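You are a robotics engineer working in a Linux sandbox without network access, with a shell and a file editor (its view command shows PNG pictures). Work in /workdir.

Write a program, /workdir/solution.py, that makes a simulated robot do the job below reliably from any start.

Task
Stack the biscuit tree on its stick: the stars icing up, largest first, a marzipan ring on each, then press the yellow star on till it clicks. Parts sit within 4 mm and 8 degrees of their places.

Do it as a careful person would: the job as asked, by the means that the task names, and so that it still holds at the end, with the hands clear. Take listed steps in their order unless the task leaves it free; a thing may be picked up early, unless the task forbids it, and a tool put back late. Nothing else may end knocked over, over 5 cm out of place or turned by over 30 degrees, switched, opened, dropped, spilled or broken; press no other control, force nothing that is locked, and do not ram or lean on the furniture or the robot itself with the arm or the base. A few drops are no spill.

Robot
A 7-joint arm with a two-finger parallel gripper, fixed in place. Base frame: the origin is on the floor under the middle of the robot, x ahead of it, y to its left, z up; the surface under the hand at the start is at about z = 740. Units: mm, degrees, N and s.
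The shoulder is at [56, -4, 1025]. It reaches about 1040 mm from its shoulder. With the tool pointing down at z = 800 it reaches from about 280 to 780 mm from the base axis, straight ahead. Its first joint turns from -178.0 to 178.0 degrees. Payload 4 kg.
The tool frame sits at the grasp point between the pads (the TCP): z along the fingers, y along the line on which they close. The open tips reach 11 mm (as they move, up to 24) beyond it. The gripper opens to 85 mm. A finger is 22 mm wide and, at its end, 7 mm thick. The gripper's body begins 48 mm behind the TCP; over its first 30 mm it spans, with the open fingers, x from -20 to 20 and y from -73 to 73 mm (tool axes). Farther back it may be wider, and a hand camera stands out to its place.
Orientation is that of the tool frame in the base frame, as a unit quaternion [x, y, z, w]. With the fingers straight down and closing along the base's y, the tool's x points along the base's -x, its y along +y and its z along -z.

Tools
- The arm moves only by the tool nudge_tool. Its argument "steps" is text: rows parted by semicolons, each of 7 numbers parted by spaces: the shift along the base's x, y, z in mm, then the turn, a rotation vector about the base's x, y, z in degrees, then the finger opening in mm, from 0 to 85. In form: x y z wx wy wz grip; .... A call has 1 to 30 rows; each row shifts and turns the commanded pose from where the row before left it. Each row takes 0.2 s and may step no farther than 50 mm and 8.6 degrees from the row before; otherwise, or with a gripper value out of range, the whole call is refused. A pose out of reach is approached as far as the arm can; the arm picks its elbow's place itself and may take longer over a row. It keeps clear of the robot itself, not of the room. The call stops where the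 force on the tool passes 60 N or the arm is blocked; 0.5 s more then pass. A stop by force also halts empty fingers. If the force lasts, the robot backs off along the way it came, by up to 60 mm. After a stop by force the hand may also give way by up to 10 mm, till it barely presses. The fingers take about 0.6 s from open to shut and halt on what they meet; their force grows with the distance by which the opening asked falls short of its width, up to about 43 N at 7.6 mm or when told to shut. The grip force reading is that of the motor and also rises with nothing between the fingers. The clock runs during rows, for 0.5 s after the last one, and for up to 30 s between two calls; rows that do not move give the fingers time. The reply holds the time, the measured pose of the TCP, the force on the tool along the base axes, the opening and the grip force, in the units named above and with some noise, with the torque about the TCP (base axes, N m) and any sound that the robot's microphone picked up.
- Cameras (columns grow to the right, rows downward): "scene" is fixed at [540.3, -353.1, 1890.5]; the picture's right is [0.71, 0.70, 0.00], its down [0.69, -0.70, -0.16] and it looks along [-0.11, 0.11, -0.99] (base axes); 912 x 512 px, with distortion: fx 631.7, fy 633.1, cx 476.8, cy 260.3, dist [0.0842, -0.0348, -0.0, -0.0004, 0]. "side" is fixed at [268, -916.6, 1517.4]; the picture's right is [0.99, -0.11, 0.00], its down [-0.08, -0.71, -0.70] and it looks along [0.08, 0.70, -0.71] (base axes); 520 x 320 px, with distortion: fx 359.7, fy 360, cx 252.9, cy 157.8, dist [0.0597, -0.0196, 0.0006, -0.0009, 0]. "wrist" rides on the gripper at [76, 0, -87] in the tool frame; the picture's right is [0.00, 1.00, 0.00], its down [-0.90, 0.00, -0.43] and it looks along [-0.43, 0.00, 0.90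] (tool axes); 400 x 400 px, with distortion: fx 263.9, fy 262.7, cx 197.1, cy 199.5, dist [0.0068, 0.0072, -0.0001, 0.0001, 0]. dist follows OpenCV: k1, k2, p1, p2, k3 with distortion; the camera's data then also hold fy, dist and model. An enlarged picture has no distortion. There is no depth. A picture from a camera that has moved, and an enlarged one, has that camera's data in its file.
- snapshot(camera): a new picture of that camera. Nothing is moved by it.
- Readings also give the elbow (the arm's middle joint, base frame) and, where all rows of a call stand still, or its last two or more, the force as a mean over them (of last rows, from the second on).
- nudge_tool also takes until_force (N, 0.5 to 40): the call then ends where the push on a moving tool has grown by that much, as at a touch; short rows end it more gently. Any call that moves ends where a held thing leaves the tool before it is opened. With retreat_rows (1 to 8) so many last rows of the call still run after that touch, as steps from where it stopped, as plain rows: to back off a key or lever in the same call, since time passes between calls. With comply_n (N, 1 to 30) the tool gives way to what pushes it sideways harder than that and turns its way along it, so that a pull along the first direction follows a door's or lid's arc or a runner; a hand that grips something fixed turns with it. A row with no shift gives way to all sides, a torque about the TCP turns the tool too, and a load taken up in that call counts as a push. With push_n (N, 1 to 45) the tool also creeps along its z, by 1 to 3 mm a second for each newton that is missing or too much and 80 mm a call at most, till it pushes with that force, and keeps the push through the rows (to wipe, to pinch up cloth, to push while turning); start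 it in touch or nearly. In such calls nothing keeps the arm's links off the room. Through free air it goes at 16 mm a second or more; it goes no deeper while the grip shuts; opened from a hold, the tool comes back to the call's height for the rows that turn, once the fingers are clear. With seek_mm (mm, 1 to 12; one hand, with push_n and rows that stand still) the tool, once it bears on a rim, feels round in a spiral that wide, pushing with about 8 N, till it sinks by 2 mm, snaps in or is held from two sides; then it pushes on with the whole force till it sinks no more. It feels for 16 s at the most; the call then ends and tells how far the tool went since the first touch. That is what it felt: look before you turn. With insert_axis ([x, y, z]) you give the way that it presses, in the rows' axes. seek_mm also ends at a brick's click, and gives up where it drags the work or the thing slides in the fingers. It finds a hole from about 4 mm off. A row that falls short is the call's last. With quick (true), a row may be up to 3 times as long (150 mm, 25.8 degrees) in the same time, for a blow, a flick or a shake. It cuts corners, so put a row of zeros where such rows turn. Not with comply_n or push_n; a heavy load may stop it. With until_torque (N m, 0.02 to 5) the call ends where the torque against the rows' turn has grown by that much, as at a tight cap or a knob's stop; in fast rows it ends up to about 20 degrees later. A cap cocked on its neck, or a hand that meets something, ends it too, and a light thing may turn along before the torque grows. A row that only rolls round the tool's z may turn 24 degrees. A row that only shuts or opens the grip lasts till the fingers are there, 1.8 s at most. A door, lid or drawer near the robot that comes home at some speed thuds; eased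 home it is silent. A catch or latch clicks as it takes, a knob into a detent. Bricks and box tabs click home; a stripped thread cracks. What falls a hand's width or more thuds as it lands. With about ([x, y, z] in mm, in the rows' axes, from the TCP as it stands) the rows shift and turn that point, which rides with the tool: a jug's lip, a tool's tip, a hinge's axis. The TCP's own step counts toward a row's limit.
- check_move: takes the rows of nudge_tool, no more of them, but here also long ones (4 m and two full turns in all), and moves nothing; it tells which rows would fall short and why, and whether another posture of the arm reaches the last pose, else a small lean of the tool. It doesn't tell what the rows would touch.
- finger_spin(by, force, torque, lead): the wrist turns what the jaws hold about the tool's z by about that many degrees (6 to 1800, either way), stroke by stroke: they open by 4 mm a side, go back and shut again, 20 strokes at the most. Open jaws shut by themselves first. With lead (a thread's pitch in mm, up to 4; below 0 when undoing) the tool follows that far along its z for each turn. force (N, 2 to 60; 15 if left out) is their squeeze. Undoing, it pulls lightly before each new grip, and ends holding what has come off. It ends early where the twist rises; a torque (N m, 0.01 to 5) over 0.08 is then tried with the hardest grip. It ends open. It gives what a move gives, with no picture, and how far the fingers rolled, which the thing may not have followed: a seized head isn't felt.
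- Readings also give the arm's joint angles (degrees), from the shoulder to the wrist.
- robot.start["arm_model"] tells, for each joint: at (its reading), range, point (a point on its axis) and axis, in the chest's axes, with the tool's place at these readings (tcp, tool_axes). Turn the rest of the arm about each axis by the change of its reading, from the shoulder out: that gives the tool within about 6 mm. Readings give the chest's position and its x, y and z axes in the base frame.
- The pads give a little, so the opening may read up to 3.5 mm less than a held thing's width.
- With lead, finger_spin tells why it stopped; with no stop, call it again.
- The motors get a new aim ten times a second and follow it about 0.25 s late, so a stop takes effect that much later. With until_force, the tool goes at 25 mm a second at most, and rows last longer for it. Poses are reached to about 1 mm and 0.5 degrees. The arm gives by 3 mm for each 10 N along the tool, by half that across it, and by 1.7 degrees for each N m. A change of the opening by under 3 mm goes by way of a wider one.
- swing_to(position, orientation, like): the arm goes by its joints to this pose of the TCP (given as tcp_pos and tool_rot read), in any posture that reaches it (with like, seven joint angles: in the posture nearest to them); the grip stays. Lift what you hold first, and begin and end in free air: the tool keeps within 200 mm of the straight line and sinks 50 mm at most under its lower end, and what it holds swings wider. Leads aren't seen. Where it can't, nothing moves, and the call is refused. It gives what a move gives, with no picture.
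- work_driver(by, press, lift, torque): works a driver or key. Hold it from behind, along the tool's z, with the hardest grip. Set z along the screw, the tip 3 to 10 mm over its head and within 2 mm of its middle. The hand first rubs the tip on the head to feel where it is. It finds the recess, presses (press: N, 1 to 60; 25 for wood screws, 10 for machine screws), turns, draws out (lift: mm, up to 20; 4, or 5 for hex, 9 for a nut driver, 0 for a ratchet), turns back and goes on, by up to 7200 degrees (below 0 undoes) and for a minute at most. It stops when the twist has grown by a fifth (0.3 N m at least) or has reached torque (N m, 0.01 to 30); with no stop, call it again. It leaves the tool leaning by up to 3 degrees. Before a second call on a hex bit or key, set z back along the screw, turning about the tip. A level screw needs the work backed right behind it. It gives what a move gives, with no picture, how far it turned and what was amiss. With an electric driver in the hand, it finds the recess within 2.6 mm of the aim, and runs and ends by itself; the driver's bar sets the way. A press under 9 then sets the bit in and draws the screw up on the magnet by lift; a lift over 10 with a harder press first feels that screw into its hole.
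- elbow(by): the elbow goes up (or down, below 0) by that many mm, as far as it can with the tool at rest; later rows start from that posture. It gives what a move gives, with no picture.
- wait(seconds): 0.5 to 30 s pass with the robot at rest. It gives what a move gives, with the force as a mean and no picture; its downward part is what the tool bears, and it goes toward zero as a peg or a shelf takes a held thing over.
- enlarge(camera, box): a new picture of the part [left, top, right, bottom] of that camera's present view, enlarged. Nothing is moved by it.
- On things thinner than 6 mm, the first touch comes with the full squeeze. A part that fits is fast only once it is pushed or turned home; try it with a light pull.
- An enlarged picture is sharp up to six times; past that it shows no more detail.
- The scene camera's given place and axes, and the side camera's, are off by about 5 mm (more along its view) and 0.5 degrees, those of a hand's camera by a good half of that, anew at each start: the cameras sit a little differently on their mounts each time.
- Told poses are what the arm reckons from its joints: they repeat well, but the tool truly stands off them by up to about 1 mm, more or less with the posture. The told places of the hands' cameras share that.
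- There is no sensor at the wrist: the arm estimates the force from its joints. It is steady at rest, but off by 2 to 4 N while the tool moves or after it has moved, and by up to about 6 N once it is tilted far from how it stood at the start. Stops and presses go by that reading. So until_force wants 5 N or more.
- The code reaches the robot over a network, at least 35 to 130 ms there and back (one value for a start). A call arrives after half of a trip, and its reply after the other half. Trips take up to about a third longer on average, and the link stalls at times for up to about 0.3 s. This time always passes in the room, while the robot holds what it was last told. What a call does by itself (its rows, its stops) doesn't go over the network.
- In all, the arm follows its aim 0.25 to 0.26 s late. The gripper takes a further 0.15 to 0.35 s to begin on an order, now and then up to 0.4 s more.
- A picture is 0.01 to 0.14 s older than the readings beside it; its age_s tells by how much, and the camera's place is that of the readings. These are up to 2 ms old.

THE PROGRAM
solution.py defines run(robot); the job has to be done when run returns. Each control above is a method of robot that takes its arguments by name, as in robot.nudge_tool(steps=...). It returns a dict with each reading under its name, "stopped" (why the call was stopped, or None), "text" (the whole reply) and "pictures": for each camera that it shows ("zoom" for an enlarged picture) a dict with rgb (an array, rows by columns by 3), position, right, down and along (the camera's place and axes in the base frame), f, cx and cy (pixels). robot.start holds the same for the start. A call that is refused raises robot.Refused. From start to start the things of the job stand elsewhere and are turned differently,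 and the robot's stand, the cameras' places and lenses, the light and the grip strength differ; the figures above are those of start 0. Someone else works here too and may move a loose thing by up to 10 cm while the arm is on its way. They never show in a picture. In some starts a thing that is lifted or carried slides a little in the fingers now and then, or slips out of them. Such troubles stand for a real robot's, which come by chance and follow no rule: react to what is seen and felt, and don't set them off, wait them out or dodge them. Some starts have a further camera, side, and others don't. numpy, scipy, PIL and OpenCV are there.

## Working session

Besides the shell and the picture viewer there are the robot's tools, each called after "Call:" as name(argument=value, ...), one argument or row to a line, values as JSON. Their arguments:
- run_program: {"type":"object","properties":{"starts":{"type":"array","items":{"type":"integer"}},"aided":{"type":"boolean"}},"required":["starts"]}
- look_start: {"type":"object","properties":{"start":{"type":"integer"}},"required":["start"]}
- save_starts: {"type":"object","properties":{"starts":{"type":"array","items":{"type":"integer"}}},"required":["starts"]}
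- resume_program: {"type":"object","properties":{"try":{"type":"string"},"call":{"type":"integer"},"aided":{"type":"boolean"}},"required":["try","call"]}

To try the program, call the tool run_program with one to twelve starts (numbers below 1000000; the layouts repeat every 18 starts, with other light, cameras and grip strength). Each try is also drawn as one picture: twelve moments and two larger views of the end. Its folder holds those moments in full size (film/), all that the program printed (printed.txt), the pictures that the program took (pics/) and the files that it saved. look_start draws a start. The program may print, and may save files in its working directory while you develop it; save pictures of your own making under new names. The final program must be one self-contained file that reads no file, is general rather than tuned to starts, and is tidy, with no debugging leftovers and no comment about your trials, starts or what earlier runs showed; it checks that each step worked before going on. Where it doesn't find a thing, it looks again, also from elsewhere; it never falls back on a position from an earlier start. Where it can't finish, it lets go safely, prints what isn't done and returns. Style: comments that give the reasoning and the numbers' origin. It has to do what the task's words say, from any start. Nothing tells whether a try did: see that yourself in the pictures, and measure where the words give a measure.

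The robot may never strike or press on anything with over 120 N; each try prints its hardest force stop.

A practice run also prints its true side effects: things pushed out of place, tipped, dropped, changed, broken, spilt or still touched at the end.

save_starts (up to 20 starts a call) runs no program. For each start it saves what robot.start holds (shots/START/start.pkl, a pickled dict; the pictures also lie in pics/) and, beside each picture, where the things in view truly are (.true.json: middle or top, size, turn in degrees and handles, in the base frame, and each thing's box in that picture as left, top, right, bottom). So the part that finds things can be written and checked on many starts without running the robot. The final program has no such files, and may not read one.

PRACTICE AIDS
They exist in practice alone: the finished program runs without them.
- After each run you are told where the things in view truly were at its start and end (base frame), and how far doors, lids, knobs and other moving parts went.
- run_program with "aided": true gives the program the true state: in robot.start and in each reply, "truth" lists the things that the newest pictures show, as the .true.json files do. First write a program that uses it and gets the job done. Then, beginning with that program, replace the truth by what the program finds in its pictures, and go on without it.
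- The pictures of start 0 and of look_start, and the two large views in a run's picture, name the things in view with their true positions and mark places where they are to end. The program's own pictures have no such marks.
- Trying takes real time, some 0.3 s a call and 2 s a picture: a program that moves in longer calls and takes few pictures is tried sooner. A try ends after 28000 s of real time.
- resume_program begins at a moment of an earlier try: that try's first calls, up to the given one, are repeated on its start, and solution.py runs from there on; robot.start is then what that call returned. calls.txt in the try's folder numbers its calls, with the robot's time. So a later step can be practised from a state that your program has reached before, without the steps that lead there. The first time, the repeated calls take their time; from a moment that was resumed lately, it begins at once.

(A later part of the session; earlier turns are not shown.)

```bash
cd /workdir && sed -n 1,330p src/f_job.py
```

```text
# ---------------------------------------------------------------------------------------------- the job
# The fingers' force grows evenly with how far short of a part's width they are told to close, once the pads
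# have given. Biscuits crack at about 22 N, marzipan keeps a dent from 7 N on, and closing fingers overshoot by 5 N.
PAD_GIVE, FULL_SQUEEZE = 1.3, 7.6
STAR_FORCES = np.array([12, 15])                # try by try
RING_SHORTFALLS = (1.6, 2.0, 2.4, 2.8, 3.3)     # a ring is so soft that these give 2 to 5 N with any gripper
LEAST_FORCE = {"ring": 1.2, "star": 6.5, "topper": 8}
SWING_HEIGHT = COUNTER + STICK_TOP + 80         # a swing may sink by 50 mm, and the fingertips hang 24 mm lower

# The hand's heading (from outward) and lean, the tip's distance, and how far right and down it is in the picture.
CALIBRATION_VIEWS = ((-50, 25, 300, 0, 0), (-50, 30, 160, 0, 0), (-100, 15, 160, 0.5, -0.2), (-100, 15, 160, -0.5, -0.2),
                     (180, 10, 160, 0, -0.5), (100, 15, 160, 0.5, -0.2), (100, 15, 160, -0.5, -0.2),
                     (50, 30, 160, 0, 0), (50, 0, 300, 0, 0))


class Job:
    def __init__(self, robot):
        self.robot, self.hand, self.room = robot, Hand(robot), Room()
        picture = robot.start["pictures"]["scene"]
        self.scene, self.scene_cast = View(picture, told_camera(picture)), (0, 0)
        self.aligned = False                     # whether the scene camera sees the stick's tip where it is known to be
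        self.hold = None                         # the tool's pose in the frame of the part that it carries
        self.clicked = False

    # ------------------------------------------------------------------ getting about
    def rise(self):
        """Go up clear of the stick, drawing in where the arm would be too short for that."""
        goal = self.hand.aim.moved(UP * max(0, SWING_HEIGHT - self.hand.aim.p[2]))
        while joints_for(goal)[3] < JOINT_LOW[3]:
            goal = goal.moved(-10 * unit((goal.p - SHOULDER) * [1, 1, 0]))
        self.hand.through([goal], step=40)

    def swing(self, goals):
        """Swing to the first of these poses that the arm finds a way to."""
        self.rise()
        for goal in goals:
            try:
                return self.hand.swing(goal)
            except self.robot.Refused:
                continue
        raise Mishap("the arm finds no way there")

    def go(self, goal, part=None):
        """Take the hand, and the part in it, over everything to a pose."""
        held = self.hold.inv()(lathe([(part.size / 2, -part.height / 2), (0, -part.height / 2)], 12)) if part else np.zeros((0, 3))
        self.hand.move(*self.room.route(self.hand.aim, goal, self.hand.reading["grip_width"], held))

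    def look_down_at(self, point, turned=0):
        """Bring the camera over a place, as steeply as the arm allows; turned asks for another side."""
        now, options = joints_for(self.hand.aim), []
        outward = unit((point - SHOULDER) * [1, 1, 0])
        for slant in (0, 10, -10, 20, 30):
            for azimuth in range(0, 360, 20):
                R = turn(np.cross(outward, UP) * slant) @ leaning(azimuth, -25.5)
                goal = looking_at(point, R, 0)
                goal = looking_at(point, R, (SWING_HEIGHT - goal.p[2]) / np.cos(np.radians(slant)))
                wanted = np.r_[now[:6], wrap(turned) if turned else now[6] / 2]
                options.append((strain(goal) + abs(slant) / 8 + travel(joints_for(goal), wanted), goal))
        self.swing([goal for cost, goal in sorted(options, key=lambda option: option[0])[:12] if cost < np.inf])

    # ------------------------------------------------------------------ surveying
    def overview(self, points=None):
        """The scene camera's picture, or its part around these points enlarged, less what the arm hides."""
        if points is None:
            picture = self.robot.snapshot(camera="scene")["pictures"]["scene"]
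        else:
            picture = self.robot.enlarge(camera="scene", box=self.scene.box(points))["pictures"]["zoom"]
        view = View(picture, self.scene.camera, self.scene_cast)
        view.hide(arm_pieces(self.hand.measured(), self.hand.reading["elbow"], self.hand.reading["grip_width"]))
        return view

    def hides(self, tool, points, opening=FULL_OPEN):
        """The share of these points that the arm would hide from the scene camera."""
        q = joints_for(tool)
        elbow = SHOULDER + UPPER_ARM * (rz(q[0]) @ ry(q[1]))[:, 2]
        return self.scene.lookup(self.scene.paint(arm_pieces(tool, elbow, opening)), self.scene.project(points)).mean()

    def park(self, around):
        """Put the arm where it hides least of the counter around a place, and of the place itself."""
        grid, options = level_grid(around, 480, 20).reshape(-1, 3), []
        grid = grid[(norm(grid - around) < 480) & (grid[:, :2] @ unit(around[:2]) > 250)]
        for side in range(-75, 76, 25):
            heading = bearing(around) + side
            goal = Pose(leaning(heading + 180, 0), rz(heading) @ [400, 0, SWING_HEIGHT + 40])
            options.append((self.hides(goal, grid) + self.hides(goal, ball(around + 90 * UP, 100)) + abs(side) / 3000, goal))
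        self.swing([goal for _, goal in sorted(options, key=lambda option: option[0])])

    def follow_stand(self):
        self.room.follow_stand(self.overview(ball(self.room.stand(), BASE_RADIUS + 120)), 0.6)

    def find_stand(self):
        """Where the stand roughly is: from the scene camera, else from the hand camera on a sweep."""
        for heading in (None, 0, -45, 45, -90, 90):
            if heading is not None:
                self.look_down_at(rz(heading) @ [560, 0, COUNTER])
            for look in (self.overview, self.hand.look):
                stand = find_stand(look())
                if stand is not None:
                    return stand
        raise Mishap("the stand is nowhere to be seen")

    def calibrate(self, stand):
        """Find the hand camera's true mount, and the stick's tip, from views of that tip from all round."""
        hand, nominal = self.hand, Pose(CAMERA_R, CAMERA_P)
        rough, stick, sights = stand + STICK_TOP * UP, stick_shape(45), []
        self.room.tip = rough

        def misses(x):
            # The mount is off by about 3 mm and 0.3 degrees. Anew in each view, the arm is off by 0.4 mm
            # and the outline is swollen by half a pixel.
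            mount, each = nominal @ Pose(turn(x[3:6]), x[:3]), x[9:].reshape(-1, 4)
            errors = [x[:3] / 3, x[3:6] / 0.35, x[6:9] / [15, 15, 0.6], (each / [0.4, 0.4, 0.4, 0.5]).ravel()]
            for (view, edges), own in zip(sights, each):
                uv = view.project(stick[0][1][0] + rough + x[6:9] + own[:3], view.tool @ mount)
                errors.append((off_outline(uv, edges) - own[3]) * np.sqrt(30 / len(edges)))
            return np.concatenate(errors)

        outward = bearing(stand - SHOULDER)
        for side, lean, *place in CALIBRATION_VIEWS:
            goals = [looking_at(self.room.tip, leaning(outward + side, lean - less), *place) for less in (0, 10, 20)]
            goal = min(goals, key=lambda goal: strain(goal) > 2)
            if strain(goal) == np.inf:
                continue
            self.go(goal)
            view = hand.look(ball(self.room.tip - 8 * UP, 28))
            found, edges = find_tip(view, self.room.tip, spread(5, 0.4), 45)
            if found:
                sights.append((view, edges))
                x = least_squares(misses, np.zeros(9 + 4 * len(sights)), loss="soft_l1", f_scale=2).x
                hand.mount, self.room.tip = nominal @ Pose(turn(x[3:6]), x[:3]), rough + x[6:9]
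        if len(sights) < 5:
            raise Mishap("the stick's tip can't be made out")

    def survey(self):
        self.park(self.room.stand())
        self.take_stock(self.overview())

    def take_stock(self, view):
        for board in find_boards(view, self.room.stand()):
            if all(norm(board.p - known.p) > 15 for known in self.room.boards):
                self.room.boards = [known for known in self.room.boards if norm(board.p - known.p) > 150] + [board]
        self.room.note(view)

    def stand_from_above(self, near):
        """The Fit of the stand's base in the scene camera's picture, with the arm out of the way."""
        self.park(near)
        self.scene_cast = np.add(self.scene_cast, self.overview().grey_cast(near))
        view = self.overview(ball(near, BASE_RADIUS + 120))
        return fit(view, BASE_SHAPE, Pose(p=near), spread([60, 60, 8], 0.1), 110, slack=8)

    def align_scene(self, base):
        """Shift and tip the scene camera so that it sees the stand's base and tip just where the hand found them."""
        room = self.room
        self.scene.camera = self.scene.camera.moved(room.stand() - base.p)
        found, _ = find_tip(self.overview(ball(room.tip, 50)), room.tip, spread([4, 4, 0.1], 0.1), 60)
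        if found and found.match > 0.6 and norm(found.pose.p - room.tip) < 6:
            middle = room.stand() + BASE_HEIGHT * UP
            R = tipping(found.pose.p - middle, UP)
            self.scene.camera, self.aligned = Pose(R, middle - R @ middle) @ self.scene.camera, True

    def prepare(self):
        stand = self.find_stand()
        before = self.stand_from_above(stand)
        self.look_down_at(stand)
        view = self.hand.look()
        self.hand.cast = np.add(self.hand.cast, view.grey_cast(stand))
        close = find_stand(view)
        self.calibrate(stand if close is None else close)
        after = self.stand_from_above(stand)
        if norm((after.pose.p - before.pose.p)[:2]) > 2:
            raise Mishap("the stand was moved while it was measured")
        if after.match > 0.5:
            self.align_scene(after.pose)
        view = self.overview()
        self.room.clutter = find_clutter(view, self.room.stand())
        self.take_stock(view)

    def inspect(self, thing):
        """Look at a thing from above. Returns its Fit, or None if it isn't there or isn't what it seemed."""
        room = self.room
        self.look_down_at(thing.p, 100 * thing.failures)
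        view = self.hand.look()
        room.boards = [fit_board(view, board, 6)[0] for board in room.boards]
        room.note(view)
        if thing not in room.things:
            return None
        view = self.hand.look(ball(thing.p, thing.part.size / 2 + 24))
        result = measure(view, thing, room)
        if result is None:
            thing.failures += 1
            return None
        thing.part, found = result
        thing.checked, thing.strength = True, 1.0
        pose, cov = self.settled(thing.part, found, view)
        thing.p, thing.top = pose.p, 2 * pose.p[2] - lowest(thing.part, pose)
        return Fit(pose, cov, found.match)

    def likeliest(self, part):
        """The known thing that is most likely this part and has given least trouble."""
        def doubt(thing):
            if thing.part.kind != part.kind or thing.checked and thing.part.size != part.size:
                return np.inf
            return (abs(thing.part.size - part.size) / 11 + thing.failures / (1 + thing.checked) + 2 * (1 - thing.strength)
                    + 0.7 * thing.awkward + norm(thing.p - self.room.tip) / 1000)
        thing = min(self.room.things, key=doubt, default=None)
        return thing, doubt(thing) if thing else np.inf

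    def find(self, part):
        """The part as (Thing, Fit). Where it isn't known, survey anew, then sweep the counter with the hand camera."""
        outward = bearing(self.room.tip)
        sweep = [rz(outward + side) @ [radius, 0, COUNTER]
                 for radius, sides in ((450, (-60, -20, 20, 60)), (780, (50, 25, 0, -25, -50))) for side in sides]
        for patience, place in enumerate([None] + sweep + [None]):
            for _ in range(12):
                thing, doubt = self.likeliest(part)
                if doubt > 2 + patience / 2:
                    break
                found = self.inspect(thing)
                if found and thing.part.size == part.size:
                    self.room.missing = None
                    return thing, found
            self.room.missing = part
            if place is None:
                self.survey()
            else:
                self.look_down_at(place)
                self.room.note(self.hand.look())
        raise Mishap("it is nowhere to be seen")

    # ------------------------------------------------------------------ taking a part
    def settled(self, part, found, view):
        """A picture tells distance worst. So slide a part along the line of sight till it rests on something."""
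        pose, cov = found.pose, found.cov + spread([2, 2, 1.5], 2)
        axis = pose.R[:, 2] * np.sign(pose.R[2, 2])
        if angle_between(axis, UP) < 4:
            pose, cov = Pose(tipping(axis, UP) @ pose.R, pose.p), spread([1.2, 1.2, 0.7], [1, 1, 4])
        for floor in self.room.floors(view, pose.p) + [COUNTER, COUNTER + BOARD[2]]:
            if abs(lowest(part, pose) - floor) < 7:
                return resting(view, part, pose.R, pose.p, floor), cov
        return pose, cov + spread([0, 0, 6], 0)

    def squeeze(self, part, width):
        """Close on the part. Short strokes of the fingers overshoot most, so each try starts from well apart."""
        hand = self.hand
        shortfalls = {"ring": RING_SHORTFALLS, "star": PAD_GIVE + FULL_SQUEEZE * STAR_FORCES / hand.strength, "topper": [9]}
        for short in shortfalls[part.kind]:
            if hand.grip(width - short) > LEAST_FORCE[part.kind] and abs(hand.reading["grip_width"] + 1 - width) < 4.5:
                return
            hand.grip(width + FINGER_ROOM)
        raise Mishap("the fingers didn't close on it properly")

    def reach_for(self, thing, found):
        """Plan a grasp, go over it and measure the part again from there. Returns the Grasp and the part's pose."""
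        hand, part = self.hand, thing.part
        pose, cov, _ = found
        for _ in range(3):
            plan = plan_grasp(self.room, thing, pose)
            if part == RING and not thing.awkward and (plan is None or plan[0].cost > 20):
                thing.awkward = True             # it gets easier as its neighbours go and the tree grows
                return None
            if plan is None:
                raise Mishap("the hand has no room to take it")
            grasp, pose = plan
            planned = pose @ grasp.hold
            hand.opening = FULL_OPEN             # wide open, the fingers are out of the camera's way
            # As near as is safe, but high enough not to see a star edge-on.
            height = next((height for height in (45, 75) if part.kind != "star"
                           or abs(unit(planned(CAMERA_P) + height * UP - pose.p) @ pose.R[:, 2]) > 0.35), 105)
            self.go(planned.moved(110 * UP))
            hand.move(planned.moved(height * UP))
            view = hand.look(ball(pose.p, part.size / 2 + 14))
            self.room.hide_before(view, thing)
            found = best_of(refit(view, part, pose, cov, search) for search in (0, 10))
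            pose, shift = found.pose, found.pose.p - pose.p
            if found.match < 0.5 or shift @ np.linalg.solve(cov[:3, :3], shift) > 5 ** 2:
                raise Mishap("it is no longer where it was")
            change = planned.inv() @ pose @ grasp.hold
            if norm(change.p) < 5 and norm(turn_of(change.R)) < 4:
                return grasp, pose
        raise Mishap("it doesn't lie still")

    def take(self, thing, grasp, pose):
        hand, tool = self.hand, pose @ grasp.hold
        hand.grip(grasp.width + FINGER_ROOM)
        tool = tool.moved(UP * max(0, COUNTER + 0.8 - tool(np.vstack(pad_pieces(grasp.width)))[:, 2].min()))
        hand.move(tool.moved(25 * approach(tool)), tool, step=12, until_force=8)
        self.squeeze(thing.part, grasp.width)
        self.hold = pose.inv() @ hand.measured()
        self.room.things = [other for other in self.room.things if other is not thing and not other.part.overturned]
        hand.move(tool.moved(6 * approach(tool)), tool.moved(45 * UP), step=10)

    # ------------------------------------------------------------------ putting it on
    def sight(self, part):
        """Measure anew how the part sits in the fingers. Returns the picture, which also shows the stick's tip."""
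        hand = self.hand
        if not hand.holds():
            raise Mishap("it slipped out of the fingers")
        middle = (hand.aim @ self.hold.inv()).p
        near = [ball(self.room.tip - 8 * UP, 14)] if norm(self.room.tip - middle) < 80 else []
        view = hand.look(np.vstack([ball(middle, part.size / 2 + 8)] + near))
        guess = view.tool @ self.hold.inv()
        # The pads square a part; it can only slide down them and swing between them. Of the yellow star they
        # show too little to tell a small swing, but they hold it hard.
        swings = spread(0, 0.3 if part == TOPPER else [1.5, 3, 1.5], view.tool.R)
        best = refit(view, part, guess, spread([1, 1, 2.5], 0) + swings, 0, slack=3.5)
        for swing in (0, -15, 15, -30, 30, -50, 50, -75, 75):
            if best.match > 0.7:
                break
            swung = view.tool @ Pose(ry(swing), (np.eye(3) - ry(swing)) @ [5, 0, 15]) @ self.hold.inv()
            cov = spread([6, 1.5, 6], [3, 12, 3], view.tool.R) if swing else spread([2, 2, 8], 0) + swings
            found = refit(view, part, swung, cov, 12)
            best = found if found.match > best.match + 0.1 else best
        if best.match < 0.45:
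            raise Mishap("it can't be made out in the fingers")
        self.hold = best.pose.inv() @ view.tool
        view.hide([best.pose(piece) for piece in shape_of(part)[-1][1]])
        return view

    def held(self):
        """Where the middle of the part in the fingers is."""
        return (self.hand.measured() @ self.hold.inv()).p

    def lead(self):
        """The arm stops up to 1 mm beside its aim, and keeps 0.6 of that through the next short move."""
        return 0.6 * np.clip(self.hand.aim.p - self.hand.measured().p, -1.5, 1.5) * [1, 1, 0]

    def level_hold(self, p):
        """The tool's pose that has the held part level, with its middle at p and its heading as it is."""
```

```bash
cd /workdir && sed -n 331,800p src/f_job.py
```

```text
        R = self.hand.aim.R @ self.hold.R.T
        return Pose(tipping(R[:, 2], UP) @ R, p) @ self.hold

    def check_hold(self, part):
        if not can_seat(self.room, part, self.hold, self.hand.reading["grip_width"]):
            raise Mishap("it is held so that it can't go down the stick")

    def carry(self, part, high):
        """Bring the part level to high, turned so that the arm can lower it and the scene camera sees it."""
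        now, width = joints_for(self.hand.aim), self.hand.reading["grip_width"]
        rim, options = high + lathe([(part.size / 2 + 3, 0)]), []
        for cost, yaw, joints in placings(self.room, self.hold, width, self.room.seat(part), high):
            tool = Pose(rz(yaw), high) @ self.hold
            options.append((cost + travel(now, joints) + 6 * ramp(self.hides(tool, rim, width), 0.4, 0.9), tool))
        if not options:
            raise Mishap("the arm can't put it there the way it is held")
        self.go(min(options, key=lambda option: option[0])[1], part)

    def over_tip(self, part):
        """Hold the part over the stick, high enough to see both. Returns where its middle is as it meets the tip."""
        hand, room = self.hand, self.room
        self.follow_stand()
        for _ in range(5):
            self.check_hold(part)
            hover = room.tip + UP * (part.height / 2 + 0.35 * part.size + 6)
            self.carry(part, hover)
            # Measured in one picture, the part and the tip share the errors of the camera and the arm.
            found, _ = find_tip(self.sight(part), room.tip, spread(0.8, 0.1), min(40, room.bare()))
            if found and norm(found.pose.p - room.tip) < 2:
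                tip = found.pose.p
            else:
                self.follow_stand()
                tip = room.tip
            if norm(turn_of(self.level_hold(hover).R @ hand.aim.R.T)) < 8 and norm((tip - hover)[:2]) < 4:
                return tip + UP * part.height / 2
        raise Mishap("it doesn't keep still over the stick")

    def aim_from_above(self, part, aim):
        """What the hand camera judges worst, the held part's distance, the scene camera sees to 0.3 mm."""
        if not self.aligned or part == TOPPER:   # the fingers hide the yellow star, and its socket guides it
            return aim
        seen = self.hand.measured() @ self.hold.inv()
        view = self.overview(ball(seen.p, 62))
        found = refit(view, part, seen, spread([2, 2, 0.2], 0.5), 0, slack=3)
        shown = view.shows(view.project(seen(lathe([(0.4 * part.size, 0)])))).mean()
        better = np.r_[(self.room.tip + seen.p - found.pose.p)[:2], aim[2]]
        return better if found.match > 0.65 and shown > 0.35 and norm(better - aim) < 3.5 else aim

    def sinks(self, part, goal):
        """Lower the part to a place. Returns whether it went freely; if not, it gives in the fingers.

        It does so long before the arm feels anything, so this is checked with the camera."""
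        before = self.hold
        free = self.hand.through([self.level_hold(goal)], step=5, until_force=7)
        self.sight(part)
        change = before @ self.hold.inv()
        return free and change.p[2] < 0.8 and angle_between(change.R[:, 2], UP) < 7

    def enter(self, part):
        """Put the part's hole over the stick's tip. The hole has 0.8 mm of play, about what the arm lags."""
        hand = self.hand
        for farther in (0, 0, -1, 1, -2, 2):     # after two misses the aim goes nearer and farther by turns
            start = self.over_tip(part)
            hand.move(self.level_hold(start + 11 * UP), self.level_hold(start + 6 * UP), step=9)
            self.sight(part)
            self.check_hold(part)
            start = self.aim_from_above(part, start) + farther * unit((start - hand.aim(CAMERA_P)) * [1, 1, 0])
            for height in (2.5, -1):
                hand.move(self.level_hold(start + self.lead() + height * UP))
            if self.sinks(part, start + self.lead() - 5.5 * UP):         # 2.5 mm past the tip's cone
                return
            hand.move(hand.aim.moved(20 * UP), step=6)
        raise Mishap("it doesn't go on the stick")

    def ease_down(self, part, end):
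        """A star that is held by its edge tilts where it rubs, and would jam and crack. So go by checked stages."""
        axis, stride, setbacks = (self.held() + self.lead())[:2], 6, 0
        while self.held()[2] - stride > end + 4:
            self.check_hold(part)
            free = self.sinks(part, [*axis, self.held()[2] - stride])
            stride, setbacks = min(2 * stride, 20) if free else 3, setbacks + (not free)
            if setbacks > 6:
                raise Mishap("it doesn't go down the stick")
            off = self.held()[:2] - axis
            axis = axis + unit(off) * max(0, norm(off) - 0.7)            # a threaded star shows where the stick is
        self.hand.through([self.level_hold([*axis, end])], step=5, until_force=7)

    def thread(self, part):
        hand = self.hand
        self.enter(part)
        end = self.room.seat(part)[2] + 1 + overhang(part, self.hold, hand.reading["grip_width"])
        if part in LARGE_STARS:
            self.ease_down(part, end)
        else:                                    # held by its middle, a part is levelled by the stick
            hand.through([hand.aim.moved(UP * (end - self.held()[2]))], step=5, until_force=7)
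        self.let_go()

    def press_on(self):
        hand = self.hand
        self.enter(TOPPER)
        home = hand.aim.moved(UP * (self.room.seat(TOPPER)[2] - self.held()[2]))
        # The arm gives, so each millimetre that it is sent too deep adds 1.5 to 3 N.
        for depth in (0, 4, 8, 12):
            hand.through([home.moved(-depth * UP)], step=3)
            self.clicked = "snap" in hand.reading["text"] or "click" in hand.reading["text"]
            if self.clicked:
                hand.through([home.moved(-5 * UP)], step=3)
                hand.through([Pose(home.R, [*home.p[:2], hand.measured().p[2]])], step=3)
                return self.let_go()
        raise Mishap("it didn't click")

    def let_go(self):
        self.hand.grip(self.hand.reading["grip_width"] + FINGER_ROOM)
        self.hold = None
        self.hand.through([self.hand.aim.moved(30 * approach(self.hand.aim))], step=10)

    def sees_seated(self, part):
        """Whether the camera, from where it is, sees the part on its seat: within 4 mm and 8 degrees, right way up."""
        seat = self.room.seat(part)
        view = self.hand.look(ball(seat, part.size / 2 + 12))
        if part != TOPPER:
            view.hide([self.room.tip + stick_shape(self.room.bare() - part.height)[0][1][0] * [1.3, 1.3, 1]])
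        yaws = {"ring": [0], "star": range(0, 60, 10), "topper": range(0, 180, 20)}[part.kind]
        best = best_of(refit(view, part, Pose(rz(yaw), seat), spread([1, 1, 2], [2, 2, 10]), 0) for yaw in yaws)
        return best.match > 0.55 and norm(best.pose.p - seat) < 4 and angle_between(best.pose.R[:, 2], UP) < 8

    def is_seated(self, part):
        """Look at the part's seat from up to two sides, measuring first where the stick now stands."""
        hand, room, tried = self.hand, self.room, []
        hand.opening = FULL_OPEN
        for _ in range(2):
            self.follow_stand()
            goals = {side: looking_at((room.seat(part) + room.tip) / 2, leaning(side, 20), 200 + room.bare() / 2)
                     for side in range(0, 360, 20) if all(abs(wrap(side - other)) > 70 for other in tried)}
            tried.append(min(goals, key=lambda side: strain(goals[side]) + room.risk(goals[side], FULL_OPEN)
                             + travel(joints_for(hand.aim), joints_for(goals[side]))))
            self.go(goals[tried[-1]])
            if self.sees_seated(part):
                return True
        return False

    # ------------------------------------------------------------------ when something goes wrong
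    def layings(self, part):
        """The ways to lay the held part down, as (what it then is, its turn), the most nearly level first.

        A star that is stood on its edge at up to 70 degrees still falls icing up: so an overturned one is righted."""
        for laid, flip in [(part._replace(overturned=False), rx(180))] * part.overturned + [(part, np.eye(3))]:
            steeper = unit(np.cross(flip @ self.hold.R[:, 2], -UP))
            for tilt in range(0, 71, 10):
                yield laid, turn(steeper * tilt) @ flip

    def set_down(self, part):
        """Lay the held part on a free place."""
        hand, room, width = self.hand, self.room, self.hand.reading["grip_width"]
        middle = self.held()
        if norm((middle - room.tip)[:2]) < part.size / 2:
            hand.move(hand.aim.moved(UP * max(0, room.tip[2] + part.height + 15 - middle[2])), step=8)
        for laid, R in self.layings(part):
            hold = Pose(R) @ self.hold
            height = 0.5 - min(lowest(part, Pose(R)), hold(np.vstack(pad_pieces(width)))[:, 2].min())
            for place in room.free_places(middle)[:80:8]:
                low = place + height * UP
                ways = placings(room, hold, width, low, low + 50 * UP)
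                if ways:
                    # Should the part end on its side, it is easiest to take if it lies across the arm's reach.
                    _, yaw, _ = min(ways, key=lambda way: way[0] + travel(joints_for(hand.aim), way[2])
                                    + 5 * abs((rz(way[1]) @ R)[:2, 2] @ unit(place[:2])))
                    tool = Pose(rz(yaw), low) @ hold
                    self.go(tool.moved(50 * UP), part)
                    hand.through([tool], until_force=7)
                    room.things.append(Thing(laid, place + UP * part.height / 2, low[2] + height, 1.0))
                    room.things[-1].awkward = True
                    return self.let_go()
        raise Mishap("there is no place to lay it down")

    def free_hand(self, part):
        """Get the hand empty and clear of things. Returns whether a part that it carried is unaccounted for."""
        for _ in range(3):
            if self.hold is None or not self.hand.holds():
                break
            try:
                self.set_down(part)
                return False
            except Mishap as mishap:
                print(f"laying it down: {mishap}")
        lost = self.hold is not None
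        self.let_go()
        return lost

    # ------------------------------------------------------------------ the whole
    def add(self, part):
        """One try at putting the next part on. Returns whether it is seen to be on."""
        thing, found = self.find(part)
        try:
            plan = self.reach_for(thing, found)
            if plan is None:
                return False
            self.take(thing, *plan)
            if thing.part.overturned:
                self.set_down(thing.part)
                return False
            self.press_on() if part == TOPPER else self.thread(part)
            if self.sees_seated(part):
                return True
        except Mishap as mishap:
            print(f"{name_of(self.room.stacked)}: {mishap}")
            thing.failures += 1
            if not self.free_hand(thing.part):
                return False
        # A part that left the fingers over the stick has slid to its seat. Otherwise it lies somewhere new.
        if self.is_seated(part) and (part != TOPPER or self.clicked):
            return True
        self.room.missing = part
        self.survey()
        return False

    def build(self):
        for tries_left in (2, 1, 0):
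            try:
                self.prepare()
                break
            except Mishap:
                if not tries_left:
                    raise
        for part in TREE:
            if not any(self.add(part) for _ in range(12)):
                raise Mishap("every try failed")
            self.room.stacked += 1


def name_of(index):
    part = TREE[index]
    return {"star": f"the {part.size:.0f} mm star", "ring": f"ring {index // 2 + 1}", "topper": "the yellow star"}[part.kind]


def run(robot):
    job = Job(robot)
    try:
        job.build()
        print("The tree is stacked, and the yellow star has clicked on.")
    except (Mishap, robot.Refused) as reason:
        job.free_hand(TREE[job.room.stacked])
        print(f"Not on the tree: {', '.join(map(name_of, range(job.room.stacked, len(TREE))))}. Stopped because {reason}.")
    job.rise()
```

```bash
cd /workdir && sed -n 24,100p src/d_planning.py; cat show.sh ctx.sh; ls runs | tail -20
```

```text
    fore = upper @ ry(q[3])
    R = fore @ rz(-q[4]) @ ry(q[5]) @ rz(180 - q[6])
    return Pose(R, SHOULDER + UPPER_ARM * upper[:, 2] + FOREARM * fore[:, 2] + HAND * R[:, 2])


def strain(*tools):
    """A cost that is 0 for easy postures, 3 at the edge of a joint's range, and endless beyond it."""
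    q = np.array([joints_for(tool) for tool in tools])
    slack = np.delete(np.minimum(q - JOINT_LOW, JOINT_HIGH - q).min(0), 2)
    return np.inf if slack.min() < 0 or np.ptp(q[:, 6]) > 120 else 3 * np.exp(-slack / 8).sum()


def travel(q, other):
    return np.abs(q - other).max() / 180


def leaning(azimuth, lean):
    """The fingers point down and, by the lean, towards the azimuth. A positive lean lowers the camera."""
    return rz(azimuth) @ ry(180 - lean)


def looking_at(point, R, distance, right=0.0, down=0.0):
    """The tool's pose that has a point so far ahead of the camera, and by these shares of that off its axis."""
    return Pose(R, point - R @ (CAMERA_P + distance * CAMERA_R @ [right, down, 1]))


def arm_pieces(tool, elbow, opening=FULL_OPEN):
    """The whole arm, roughly: links of 55 mm radius, and the hand."""
    joints = [SHOULDER - 280 * UP, SHOULDER, np.array(elbow), tool([0, 0, -HAND])]
    links = [np.vstack([ball(a, 55), ball(b, 55)]) for a, b in zip(joints, joints[1:])]
    return links + [tool(piece) for piece in finger_pieces(opening) + body_pieces()]


def filled(piece, spacing):
    """The corners of a convex piece, and points about so far apart along all lines between them."""
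    points = np.vstack([np.linspace(a, b, int(norm(b - a) / spacing) + 2) for a, b in combinations(piece, 2)])
    return np.vstack([piece, points[np.unique(np.round(points / spacing), axis=0, return_index=True)[1]]])


@lru_cache(None)
def hand_solids(opening):
    """Each piece of the hand as points in the tool frame, with the gap that it is to keep to what lies under it."""
    pads, fingers = pad_pieces(opening), finger_pieces(opening)[2:]
    return [(filled(piece, spacing), gap) for pieces, spacing, gap in ((pads, 6, 0), (fingers, 10, 3), (body_pieces(), 18, 8))
            for piece in pieces]


def hand_points(opening):
    solids = hand_solids(round(opening))
    return np.vstack([points for points, _ in solids]), np.concatenate([[gap] * len(points) for points, gap in solids])


# ---------------------------------------------------------------------------------------------- the room
class Room:
    """What is known to be on the counter. Nothing overhangs, so it is a height for every place."""

    def __init__(self):
        self.tip = None                          # the stick's
        self.boards, self.things, self.clutter = [], [], np.zeros((0, 3))
        self.stacked, self.missing = 0, None     # how many parts are on, and one that is being searched for

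    def stand(self):
        return self.tip - STICK_TOP * UP

    def bare(self):
        """How much of the stick is still free."""
        return STICK_TOP - BASE_HEIGHT - sum(part.height for part in TREE[:min(self.stacked, len(TREE) - 1)])

    def seat(self, part):
        """Where the middle of the next part is to be."""
        return self.tip + UP * (part.height / 2 - (STICK_TOP - TOPPER_SEAT if part == TOPPER else self.bare()))

    def tiers(self):
        """The radius and the top of the stand's base and of each part on it."""
        tiers = [(BASE_RADIUS, COUNTER + BASE_HEIGHT)]
        for part in TREE[:self.stacked]:
            tiers.append((part.size / 2, tiers[-1][1] + part.height))
#!/bin/sh
# show.sh RUN : the unusual events of a run
for f in /workdir/runs/$1/dev.txt; do echo "== $f"; grep -E 'MISHAP|REFUSED|!!|False|Traceback|Error|  File|set_down|free_hand| calibrate ' $f | grep -v " lag " | sed -E "s/\[[ 0-9-]{20,}\]//; s/  +/ /g; s/; the commanded pose is now the measured one//" | cut -c1-${2:-210}; done
#!/bin/sh
# ctx.sh RUN pattern before after [nth]
n=$(grep -v " lag " /workdir/runs/$1/dev.txt | grep -nE "$2" | sed -n "${5:-1}p" | cut -d: -f1); echo "-- $1 line $n"
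grep -v " lag " /workdir/runs/$1/dev.txt | sed -n "$((n-$3)),$((n+$4))p" | sed -E 's/(cream|green|yellow) n/n/; s/\[[ 0-9-]{20,}\]//; s/^ *[0-9]+ (#[0-9]+) +(\. )?/\1 /; s/; the commanded.*//; s/stopped in //; s/  +/ /g; s/\[ /[/g' | cut -c1-${W:-135}
019_start8
020_start0
020_start9
021_start0
022_start0
022_start3
023_start0
023_start13
024_start0
024_start13
025_start0
025_start13
025_start17
025_start9
026_start0
026_start10
026_start11
026_start14
026_start16
026_start7
```

```bash
cd /workdir && W=150 ./ctx.sh runs/026*10 "out of reach" 22 8 1 2>/dev/null | grep -v lag | head -50
```

```text
-- runs/026_start10 line 
```

```bash
cd /workdir && grep -n -E "MISHAP|plan |PRINT" runs/026_start10/dev.txt | cut -c1-200 | head -40; n=$(grep -n "out of reach" runs/026_start10/dev.txt | head -1 | cut -d: -f1); sed -n "$((n-22)),$((n+14))p" runs/026_start10/dev.txt | grep -v lag | cut -c1-330
```

```text
34:   64 #37 plan star 108 cost 0.4 lean 20 width 57 q[-45.  63.   0.  55.  16.  47. 133.]
111:  116 #83 plan ring 24.0 cost 2.7 lean 38 width 24 q[-77.  63.   0.  68. -50.  52. -70.]
154:  165 #113 plan star 98 cost 0.4 lean 20 width 52 q[-68.  48.   0.  90.  24.  52.  53.]
223:  210 #155 plan ring 24.0 cost 27.4 lean 10 width 24 q[-48.  70.   0.  37.   8.  79.  46.]
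228:  217 #158 plan ring 24.0 cost 2.4 lean 38 width 24 q[-81.  50.   0. 104. -43.  54. -28.]
271:  267 #188 plan star 88 cost 10.7 lean 40 width 47 q[-93.  81.   0.  25. -39.  85. -70.]
336:  314 #228 plan ring 24.0 cost 2.3 lean 34 width 24 q[-72.  66.   0.  57. -42.  46. -94.]
355:  341 #244 MISHAP over_tip a move was cut short (out of reach) | 89_follow_stand_5 red n1 m1.00 p[ 361.8 -480.9  739.6] d[-0.4  0.   0. ] tilt0.0 ERR[-0.2  0.1 -0.4] t0
356:  341 #244 PRINT ring 3: a move was cut short (out of reach)
358:  345 #245 MISHAP set_down a move was cut short (out of reach) | 89_follow_stand_5 red n1 m1.00 p[ 361.8 -480.9  739.6] d[-0.4  0.   0. ] tilt0.0 ERR[-0.2  0.1 -0.4] t0
359:  345 #245 PRINT laying it down: a move was cut short (out of reach)
361:  345 #246 MISHAP set_down a move was cut short (out of reach) | 89_follow_stand_5 red n1 m1.00 p[ 361.8 -480.9  739.6] d[-0.4  0.   0. ] tilt0.0 ERR[-0.2  0.1 -0.4] t0
362:  345 #246 PRINT laying it down: a move was cut short (out of reach)
364:  346 #247 MISHAP set_down a move was cut short (out of reach) | 89_follow_stand_5 red n1 m1.00 p[ 361.8 -480.9  739.6] d[-0.4  0.   0. ] tilt0.0 ERR[-0.2  0.1 -0.4] t0
365:  346 #247 PRINT laying it down: a move was cut short (out of reach)
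385:  371 #263 plan ring 24.0 cost 6.3 lean 30 width 24 q[-33.  71.   0.  43.  16.  92.  30.]
405:  392 #277 PRINT ring 3: it is held so that it can't go down the stick
423:  411 #287 plan ring 24.0 cost 2.3 lean 34 width 24 q[ -76.   69.    0.   51.  -39.   45. -104.]
465:  458 #316 plan star 78 cost 1.1 lean 25 width 42 q[-28.  61.   0.  60.  29.  50. 100.]
526:  502 #354 plan ring 24.0 cost 3.1 lean 38 width 24 q[ -46.   73.    0.   42.  -37.   40. -117.]
569:  549 #384 plan star 68 cost 0.9 lean 40 width 68 q[-119.   58.    0.   85.  -47.   59.  -44.]
613:  600 #415 plan ring 24.0 cost 5.5 lean 34 width 24 q[-77.  52.   0.  94.  77.  17.  76.]
659:  645 #448 plan star 58 cost 29.0 lean 75 width 58 q[ -50.   77.    0.   35.  -39.   34. -112.]
672:  665 #458 MISHAP over_tip it is held so that it can't go down the stick | 154_follow_stand_10 red n1 m0.99 p[ 362.1 -480.9  739.6] d[-0.   0.1 -0. ] tilt0.0 ERR[ 0.1  0.1 -0.4] t0
673:  665 #458 PRINT the 58 mm star: it is held so that it can't go down the stick
691:  697 #469 plan star 58 cost 0.3 lean 25 width 58 q[-31.  61.   0.  61.  29.  49. 103.]
733:  736 #498 plan ring 24.0 cost 4.3 lean 10 width 24 q[-48.  70.   0.  38.   8.  79.  46.]
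774:  769 #526 plan star 48 cost 8.5 lean 40 width 27 q[-10.  61.   0.  74.  58.  46.  68.]
789:  791 #540 MISHAP take the fingers didn't close on it properly | 175_reach_for_12 green n2 m0.75 p[ 687.7 -325.4  744.7] d[ 0.5  0.1 -0.2] tilt0.3 ERR[-0.3  0.6 -0.3] t0
790:  791 #540 PRINT the 48 mm star: the fingers didn't close on it properly
799:  800 #547 plan star 48 cost 1.7 lean 45 width 48 q[-9. 74.  0. 46. 49. 70. 67.]
840:  839 #575 plan ring 24.0 cost 1.9 lean 30 width 24 q[-63.  53.   0.  84.  37.  55.  57.]
881:  872 #603 plan topper 41.0 cost 1.3 lean 15 width 9 q[-93.  46.   0.  92.   1.  57.   2.]
926:  907 #630 PRINT The tree is stacked, and the yellow star has clicked on.
  308 #224 add True
  308 #225    . nudge [322.2, -492.4, 1008.2] F [1.6, -0.1, -2.0] g 58.0 0.1 [-85  42  -6  65 -35  86 -69] 
  310 #226    . swing [416.2, -628.4, 1007.9] F [-0.1, -0.8, -0.6] g 58.0 0.1 [-61  42   0  58   0  55   1] 
  314 #228 inspect 87_inspect_5 cream n1 m1.00 p[ 430.6 -656.2  746.2] d[-0.4  0.2  0.2] tilt0.0 ERR[0.6 0.8 0.2] t0
  314 #228 plan ring 24.0 cost 2.3 lean 34 width 24 q[-72.  66.   0.  57. -42.  46. -94.]
  314 #229    . nudge [425.9, -655.1, 877.5] F [0.4, 0.9, -1.6] g 84.8 0.0 [-69  58   9  54 -45  58 -99] 
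  320 #230    . nudge [425.2, -655.4, 812.9] F [1.1, -0.2, -0.7] g 85.2 0.1 [-70  62   7  57 -47  52 -93] 
  322 #231 reach_for 88_reach_for_5 cream n2 m1.00 p[ 430.1 -656.8  745.9] d[-0.5 -0.6 -0.1] tilt0.6 ERR[ 0.1  0.2 -0.1] t0
  322 #232    . nudge [425.5, -655.1, 811.9] F [1.8, -0.3, -0.9] g 34.9 0.0 [-70  62   7  57 -47  52 -93] 
  323 #233    . nudge [425.5, -655.1, 811.9] F [1.7, -0.3, -0.9] g 34.9 0.1 [-70  62   7  57 -47  52 -93] 
  324 #234    . nudge [425.4, -655.7, 767.7] F [0.7, -0.3, 0.0] g 34.9 0.1 [-69  65   7  59 -49  47 -93] 
  326 #235    . nudge [425.4, -655.7, 767.5] F [0.7, -0.6, 0.2] g 23.1 0.1 [-69  65   7  59 -49  47 -93] 
  327 #236    . nudge [425.4, -655.7, 767.6] F [0.8, -0.6, 0.0] g 23.1 0.1 [-69  65   7  59 -49  47 -93] 
  328 #237    . nudge [425.4, -655.7, 767.6] F [1.0, -0.6, 0.1] g 35.2 0.0 [-69  65   7  59 -49  47 -93] 
  329 #238    . nudge [425.4, -655.7, 767.6] F [0.8, -0.8, 0.0] g 35.2 0.0 [-69  65   7  59 -49  47 -93] 
  330 #239    . nudge [425.4, -655.7, 767.6] F [0.9, -0.7, 0.1] g 22.8 1.8 [-69  65   7  59 -49  47 -93] 
  331 #240    . nudge [425.4, -655.7, 767.6] F [0.9, -0.6, 0.1] g 22.8 2.1 [-69  65   7  59 -49  47 -93] 
  332 #241    . nudge [425.3, -655.1, 812.7] F [1.3, -0.1, -1.9] g 22.8 2.2 [-68  61   9  58 -47  51 -96] 
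  334 #241 take 88_reach_for_5 cream n2 m1.00 p[ 430.1 -656.8  745.9] d[-0.5 -0.6 -0.1] tilt0.6 ERR[ 0.1  0.2 -0.1] t0
  334 #242 follow_stand [ 362.1 -481.   927.6] 89_follow_stand_5 red n1 m1.00 p[ 361.8 -480.9  739.6] d[-0.4  0.   0. ] tilt0.0 ERR[-0.2  0.1 -0.4] t0
  334 #243    . nudge [426.0, -518.6, 1063.0] F [-0.2, 0.6, -1.0] g 22.8 1.9 [-57  60   5   5 -10 118 -26] 
  340 #244    . nudge [425.8, -518.2, 1064.6] F [0.3, 1.1, -0.5] g 22.8 2.1 [-57  60   5   4 -10 119 -26] !! out of reach, approached as far as the arm can: row 1 (row 1: joint 6 at its end (1 is at the shoulder); short by 21.0 mm and 1.0 degrees)
  341 #244 MISHAP over_tip a move was cut short (out of reach) | 89_follow_stand_5 red n1 m1.00 p[ 361.8 -480.9  739.6] d[-0.4  0.   0. ] tilt0.0 ERR[-0.2  0.1 -0.4] t0
  341 #244 PRINT ring 3: a move was cut short (out of reach)
  341 #245    . nudge [419.2, -522.7, 1060.8] F [-0.6, 1.3, -0.7] g 22.8 1.7 [-58  60   2   4  -9 118 -27] !! out of reach, approached as far as the arm can: row 12 (row 12: joint 6 at its end (1 is at the shoulder); short by 6.0 mm and 0.0 degrees)
  345 #245 MISHAP set_down a move was cut short (out of reach) | 89_follow_stand_5 red n1 m1.00 p[ 361.8 -480.9  739.6] d[-0.4  0.   0. ] tilt0.0 ERR[-0.2  0.1 -0.4] t0
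  345 #245 PRINT laying it down: a move was cut short (out of reach)
  345 #246    . nudge [417.4, -524.5, 1061.1] F [-0.4, 1.0, -1.1] g 22.8 1.8 [-59  60   2   4  -9 119 -28] !! out of reach, approached as far as the arm can: row 1 (row 1: joint 6 at its end (1 is at the shoulder); short by 12.0 mm and 3.0 degrees)
  345 #246 MISHAP set_down a move was cut short (out of reach) | 89_follow_stand_5 red n1 m1.00 p[ 361.8 -480.9  739.6] d[-0.4  0.   0. ] tilt0.0 ERR[-0.2  0.1 -0.4] t0
  345 #246 PRINT laying it down: a move was cut short (out of reach)
  345 #247    . nudge [414.6, -526.3, 1060.5] F [0.7, -0.1, -0.9] g 22.8 2.2 [-59  60   2   5  -9 118 -28] !! out of reach, approached as far as the arm can: row 1 (row 1: joint 6 at its end (1 is at the shoulder); short by 12.0 mm and 3.0 degrees)
  346 #247 MISHAP set_down a move was cut short (out of reach) | 89_follow_stand_5 red n1 m1.00 p[ 361.8 -480.9  739.6] d[-0.4  0.   0. ] tilt0.0 ERR[-0.2  0.1 -0.4] t0
  346 #247 PRINT laying it down: a move was cut short (out of reach)
  346 #248    . nudge [414.6, -526.3, 1060.4] F [0.4, 0.3, -0.1] g 33.7 0.1 [-59  60   2   5  -9 118 -28] !! heard: thud
  348 #249    . nudge [414.5, -526.3, 1060.4] F [0.4, 0.4, -0.2] g 33.7 0.0 [-59  60   2   5  -9 118 -28] 
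```

```bash
cd /workdir && cat st.py; python3 st.py '026*' | cut -c1-200 | head -70
```

```text
import re,glob,sys,numpy as np
np.set_printoptions(precision=2,suppress=True,linewidth=200)
V=lambda s:np.array(s.split(),float)
from collections import defaultdict
A=defaultdict(list); S=defaultdict(list); L=[]
for g in sys.argv[1:]:
  for f in sorted(glob.glob(f'runs/{g}/dev.txt')):
    lags=[]
    for l in open(f):
        m=re.search(r'lag \[(.*?)\]',l)
        if m: lags.append(V(m[1]))
        m=re.search(r'aim_from_above ([a-z]+)(\d+) corr\[(.*?)\] wristtip\[(.*?)\](?:.* m([\d.]+))?',l)
        cl=lambda k,s:k+('L' if k=='star' and int(s)>70 else '')
        if m: A[cl(m[1],m[2])].append(np.r_[V(m[3])[:2],V(m[4]),float(m[5] or 0)])
        m=re.search(r'sinks (\w+) ([a-z]+)(\d+) z (\S+) slid \[(.*?)\] tilt (\S+)',l)
        if m:
            e=float(m[4])>-7.2
            S[cl(m[2],m[3]),e].append(np.r_[m[1]=='True',V(m[5]),float(m[6])])
            if e: L.append(np.r_[lags[-1]-lags[-2],lags[-2]-lags[-3],lags[-3]-lags[-4],lags[-1]])
for k,a in A.items():
    a=np.array(a); u=(a[:,:2]!=0).any(1); w=(a[:,2:5]!=0).any(1); print(k,len(a),'used',u.sum(),'mean',a[u,:2].mean(0),'sd',a[u,:2].std(0),'max',abs(a[u,:2]).max(0,initial=0),'| tip',w.sum(),a[w,2:5].mean(0),a[w,2:5].std(0),'m',np.percentile(a[:,5],[0,20,50]))
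for k,a in S.items():
    a=np.array(a); ok=a[:,0]>0; print(k,len(a),'ok',ok.sum(),'mean',a[ok,1:].mean(0),'sd',a[ok,1:].std(0),'max',a[ok,1:].max(0))
print('lag rms',np.sqrt((np.array(L)**2).mean(0)))
starL 24 used 24 mean [ 0.38 -0.08] sd [0.53 0.33] max [1.53 0.88] | tip 24 [-0.07 -0.06  0.01] [0.23 0.35 0.21] m [0.83 0.9  0.92]
ring 41 used 39 mean [ 0.57 -0.02] sd [0.61 0.28] max [1.66 0.62] | tip 41 [-0.09 -0.17 -0.11] [0.15 0.37 0.27] m [0.   0.81 0.88]
star 18 used 17 mean [ 0.68 -0.12] sd [0.84 0.15] max [1.68 0.41] | tip 17 [-0.06 -0.04 -0.05] [0.11 0.27 0.16] m [0.65 0.74 0.81]
topper 6 used 0 mean [nan nan] sd [nan nan] max [0. 0.] | tip 4 [-0.83 -0.17  0.17] [0.36 0.25 0.5 ] m [0.78 0.91 0.94]
('starL', True) 24 ok 24 mean [ 0.14 -0.   -0.06  0.03] sd [0.13 0.02 0.08 0.08] max [0.34 0.04 0.22 0.4 ]
('starL', False) 164 ok 164 mean [ 0.04  0.   -0.04  0.08] sd [0.1  0.04 0.07 0.1 ] max [0.27 0.16 0.11 0.5 ]
('ring', True) 41 ok 41 mean [ 0.12  0.01 -0.04  0.4 ] sd [0.05 0.07 0.07 0.59] max [0.37 0.43 0.3  2.9 ]
('star', True) 18 ok 18 mean [ 0.28 -0.01 -0.12  0.19] sd [0.15 0.04 0.09 0.31] max [ 0.68  0.01 -0.04  1.1 ]
('topper', True) 6 ok 6 mean [-0.02 -0.02  0.03  0.13] sd [0.12 0.05 0.11 0.09] max [0.19 0.04 0.18 0.3 ]
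lag rms [0.42 0.49 0.37 0.38 0.49 0.4  0.4  0.39 0.43 0.52 0.46 0.47]/workdir/st.py:21: RuntimeWarning: Mean of empty slice.
  a=np.array(a); u=(a[:,:2]!=0).any(1); w=(a[:,2:5]!=0).any(1); print(k,len(a),'used',u.sum(),'mean',a[u,:2].mean(0),'sd',a[u,:2].std(0),'max',abs(a[u,:2]).max(0,initial=0),'| tip',w.sum(),a[w,2:5].mean(0),a[w,2:5].std(0),'m',np.percentile(a[:,5],[0,20,50]))
numpy/_core/_methods.py:136: RuntimeWarning: invalid value encountered in divide
  ret = um.true_divide(
numpy/_core/_methods.py:222: RuntimeWarning: Degrees of freedom <= 0 for slice
  ret = _var(a, axis=axis, dtype=dtype, out=out, ddof=ddof,
numpy/_core/_methods.py:180: RuntimeWarning: invalid value encountered in divide
  arrmean = um.true_divide(arrmean, div, out=arrmean,
numpy/_core/_methods.py:211: RuntimeWarning: invalid value encountered in divide
  ret = um.true_divide(
```

```bash
cd /workdir && cat > sf.py <<'E'
# star / ring grip forces per run
import re,glob,sys
for g in sys.argv[1:]:
  for f in sorted(glob.glob(f'runs/{g}/dev.txt')):
    L=open(f).read().split('\n'); shut=None; out=[]; rings=[]; cur=None; last=None
    for l in L:
        m=re.search(r' g (\S+) (\S+) ',l)
        if m:
            last=(float(m[1]),float(m[2]))
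            if cur is None and last[0]<3: shut=last[1]
        m=re.search(r'plan (\w+) (\S+) cost (\S+) lean (\S+) width (\S+)',l)
        if m: cur=m.groups()
        if re.search(r'#\d+ take ',l):
            if cur[0]=='star': out.append('%s/%s/%s:%.1f'%(cur[1],cur[3],cur[4],last[1]))
            if cur[0]=='ring': rings.append('%.1f'%last[1])
    print(f.split('/')[1],'shut',shut,' '.join(out),'| R',' '.join(rings))
E
python3 sf.py '025*' '026*'
```

```text
025_start0 shut 34.5  | R 
025_start13 shut 29.3  | R 
025_start17 shut 28.1  | R 
025_start9 shut 34.3  | R 
026_start0 shut 34.5 108/20/57:12.7 98/20/52:11.6 88/20/47:13.3 78/25/42:12.1 68/20/37:12.4 58/45/32:12.9 48/25/48:12.1 | R 2.0 2.6 1.3 0.3 3.3 2.4 1.8
026_start10 shut 30.8 108/20/57:15.6 98/20/52:16.8 88/40/47:16.5 78/25/42:16.7 68/40/68:17.5 58/75/58:16.1 58/25/58:17.1 48/45/48:16.6 | R 3.2 4.4 2.2 3.8 2.4 2.4 1.8 4.3 1.2
026_start11 shut 18.7 108/20/57:11.5 108/-55/57:11.3 108/55/57:11.2 108/20/57:11.0 108/20/57:11.2 98/20/52:11.2 88/25/47:11.1 78/25/42:10.7 68/40/68:11.4 58/30/58:13.1 48/25/48:11.3 | R 1.5 2.1 2.2 2.5 1.3 2.1 2.9
026_start14 shut 35.4 108/20/57:12.4 108/20/57:12.9 98/20/52:11.9 88/25/47:11.7 78/25/42:12.5 68/40/68:12.4 58/25/58:12.5 48/-45/48:12.5 | R 2.2 2.4 1.6 1.8 3.8 2.5 2.0
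026_start16 shut 28.3 108/20/57:16.1 98/20/52:16.9 88/25/47:15.4 78/25/42:15.9 68/40/68:16.9 58/40/58:17.0 48/25/48:17.1 48/25/48:17.0 | R 2.0 3.0 1.7 1.3 1.6 2.9 3.2
026_start7 shut 26.9 108/30/57:9.9 108/20/57:12.8 98/20/52:12.4 88/25/47:13.1 78/25/42:12.6 68/40/68:13.1 58/25/58:12.1 48/25/48:12.6 | R 1.3 1.4 2.7 1.9 2.2 1.6 2.2
```

```bash
cd /workdir && for s in 0 7 10 11 14 16; do echo start $s; head -5 runs/026_start$s/dev.txt | grep -oE " g \S+ \S+" | tr '\n' ' '; echo; grep -B12 -E "#[0-9]+ take " runs/026_start$s/dev.txt | grep -v lag | head -9 | grep -oE " g \S+ \S+" | tr '\n' ' '; echo; grep -E " g [0-9]\.[0-9] " runs/026_start$s/dev.txt | tail -3 | grep -oE " g \S+ \S+" | tr '\n' ' '; echo; done
```

```text
start 0
 g 0.0 34.7  g 0.0 34.5  g 84.8 0.1  g 84.8 0.1  g 84.8 0.1 
 g 84.8 0.0  g 84.8 0.1  g 84.8 0.1  g 68.0 0.1  g 68.0 0.1  g 68.0 0.1  g 57.1 12.0 
 g 8.8 43.1  g 8.8 42.9  g 8.8 42.9 
start 7
 g 0.0 26.2  g 0.0 26.9  g 85.2 0.0  g 85.2 0.0  g 85.2 0.1 
 g 85.2 0.0  g 85.2 0.0  g 68.4 0.0  g 68.4 0.0  g 68.4 0.0  g 56.8 9.2 
 g 8.8 32.7  g 8.8 32.6  g 8.8 32.8 
start 10
 g 0.0 30.9  g 0.0 30.8  g 85.2 0.1  g 85.2 0.1  g 85.2 0.0 
 g 85.2 0.1  g 85.2 0.0  g 68.0 0.1  g 68.0 0.0  g 68.0 0.1  g 56.8 16.4 
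 g 8.8 43.6  g 8.8 44.3  g 8.8 43.7 
start 11
 g 0.0 18.1  g 0.0 18.7  g 85.2 0.1  g 85.2 0.1  g 85.2 0.0 
 g 85.2 0.0  g 85.2 0.1  g 68.4 0.0  g 68.4 0.0  g 68.4 0.1  g 56.8 11.2 
 g 0.0 18.1  g 0.0 18.7 
start 14
 g 0.0 35.4  g 0.0 35.4  g 84.9 0.0  g 84.9 0.1  g 84.9 0.0 
 g 84.9 0.0  g 84.9 0.0  g 68.1 0.1  g 68.1 0.1  g 68.1 0.0  g 57.3 13.0 
 g 8.7 44.5  g 8.7 44.1  g 8.7 43.8 
start 16
 g 0.0 28.0  g 0.0 28.3  g 85.3 0.1  g 85.3 0.1  g 85.3 0.3 
 g 85.3 0.2  g 85.3 0.0  g 68.0 0.1  g 68.0 0.1  g 68.0 0.1  g 56.8 15.8 
 g 8.8 34.3  g 8.8 34.9  g 8.8 34.3 
```

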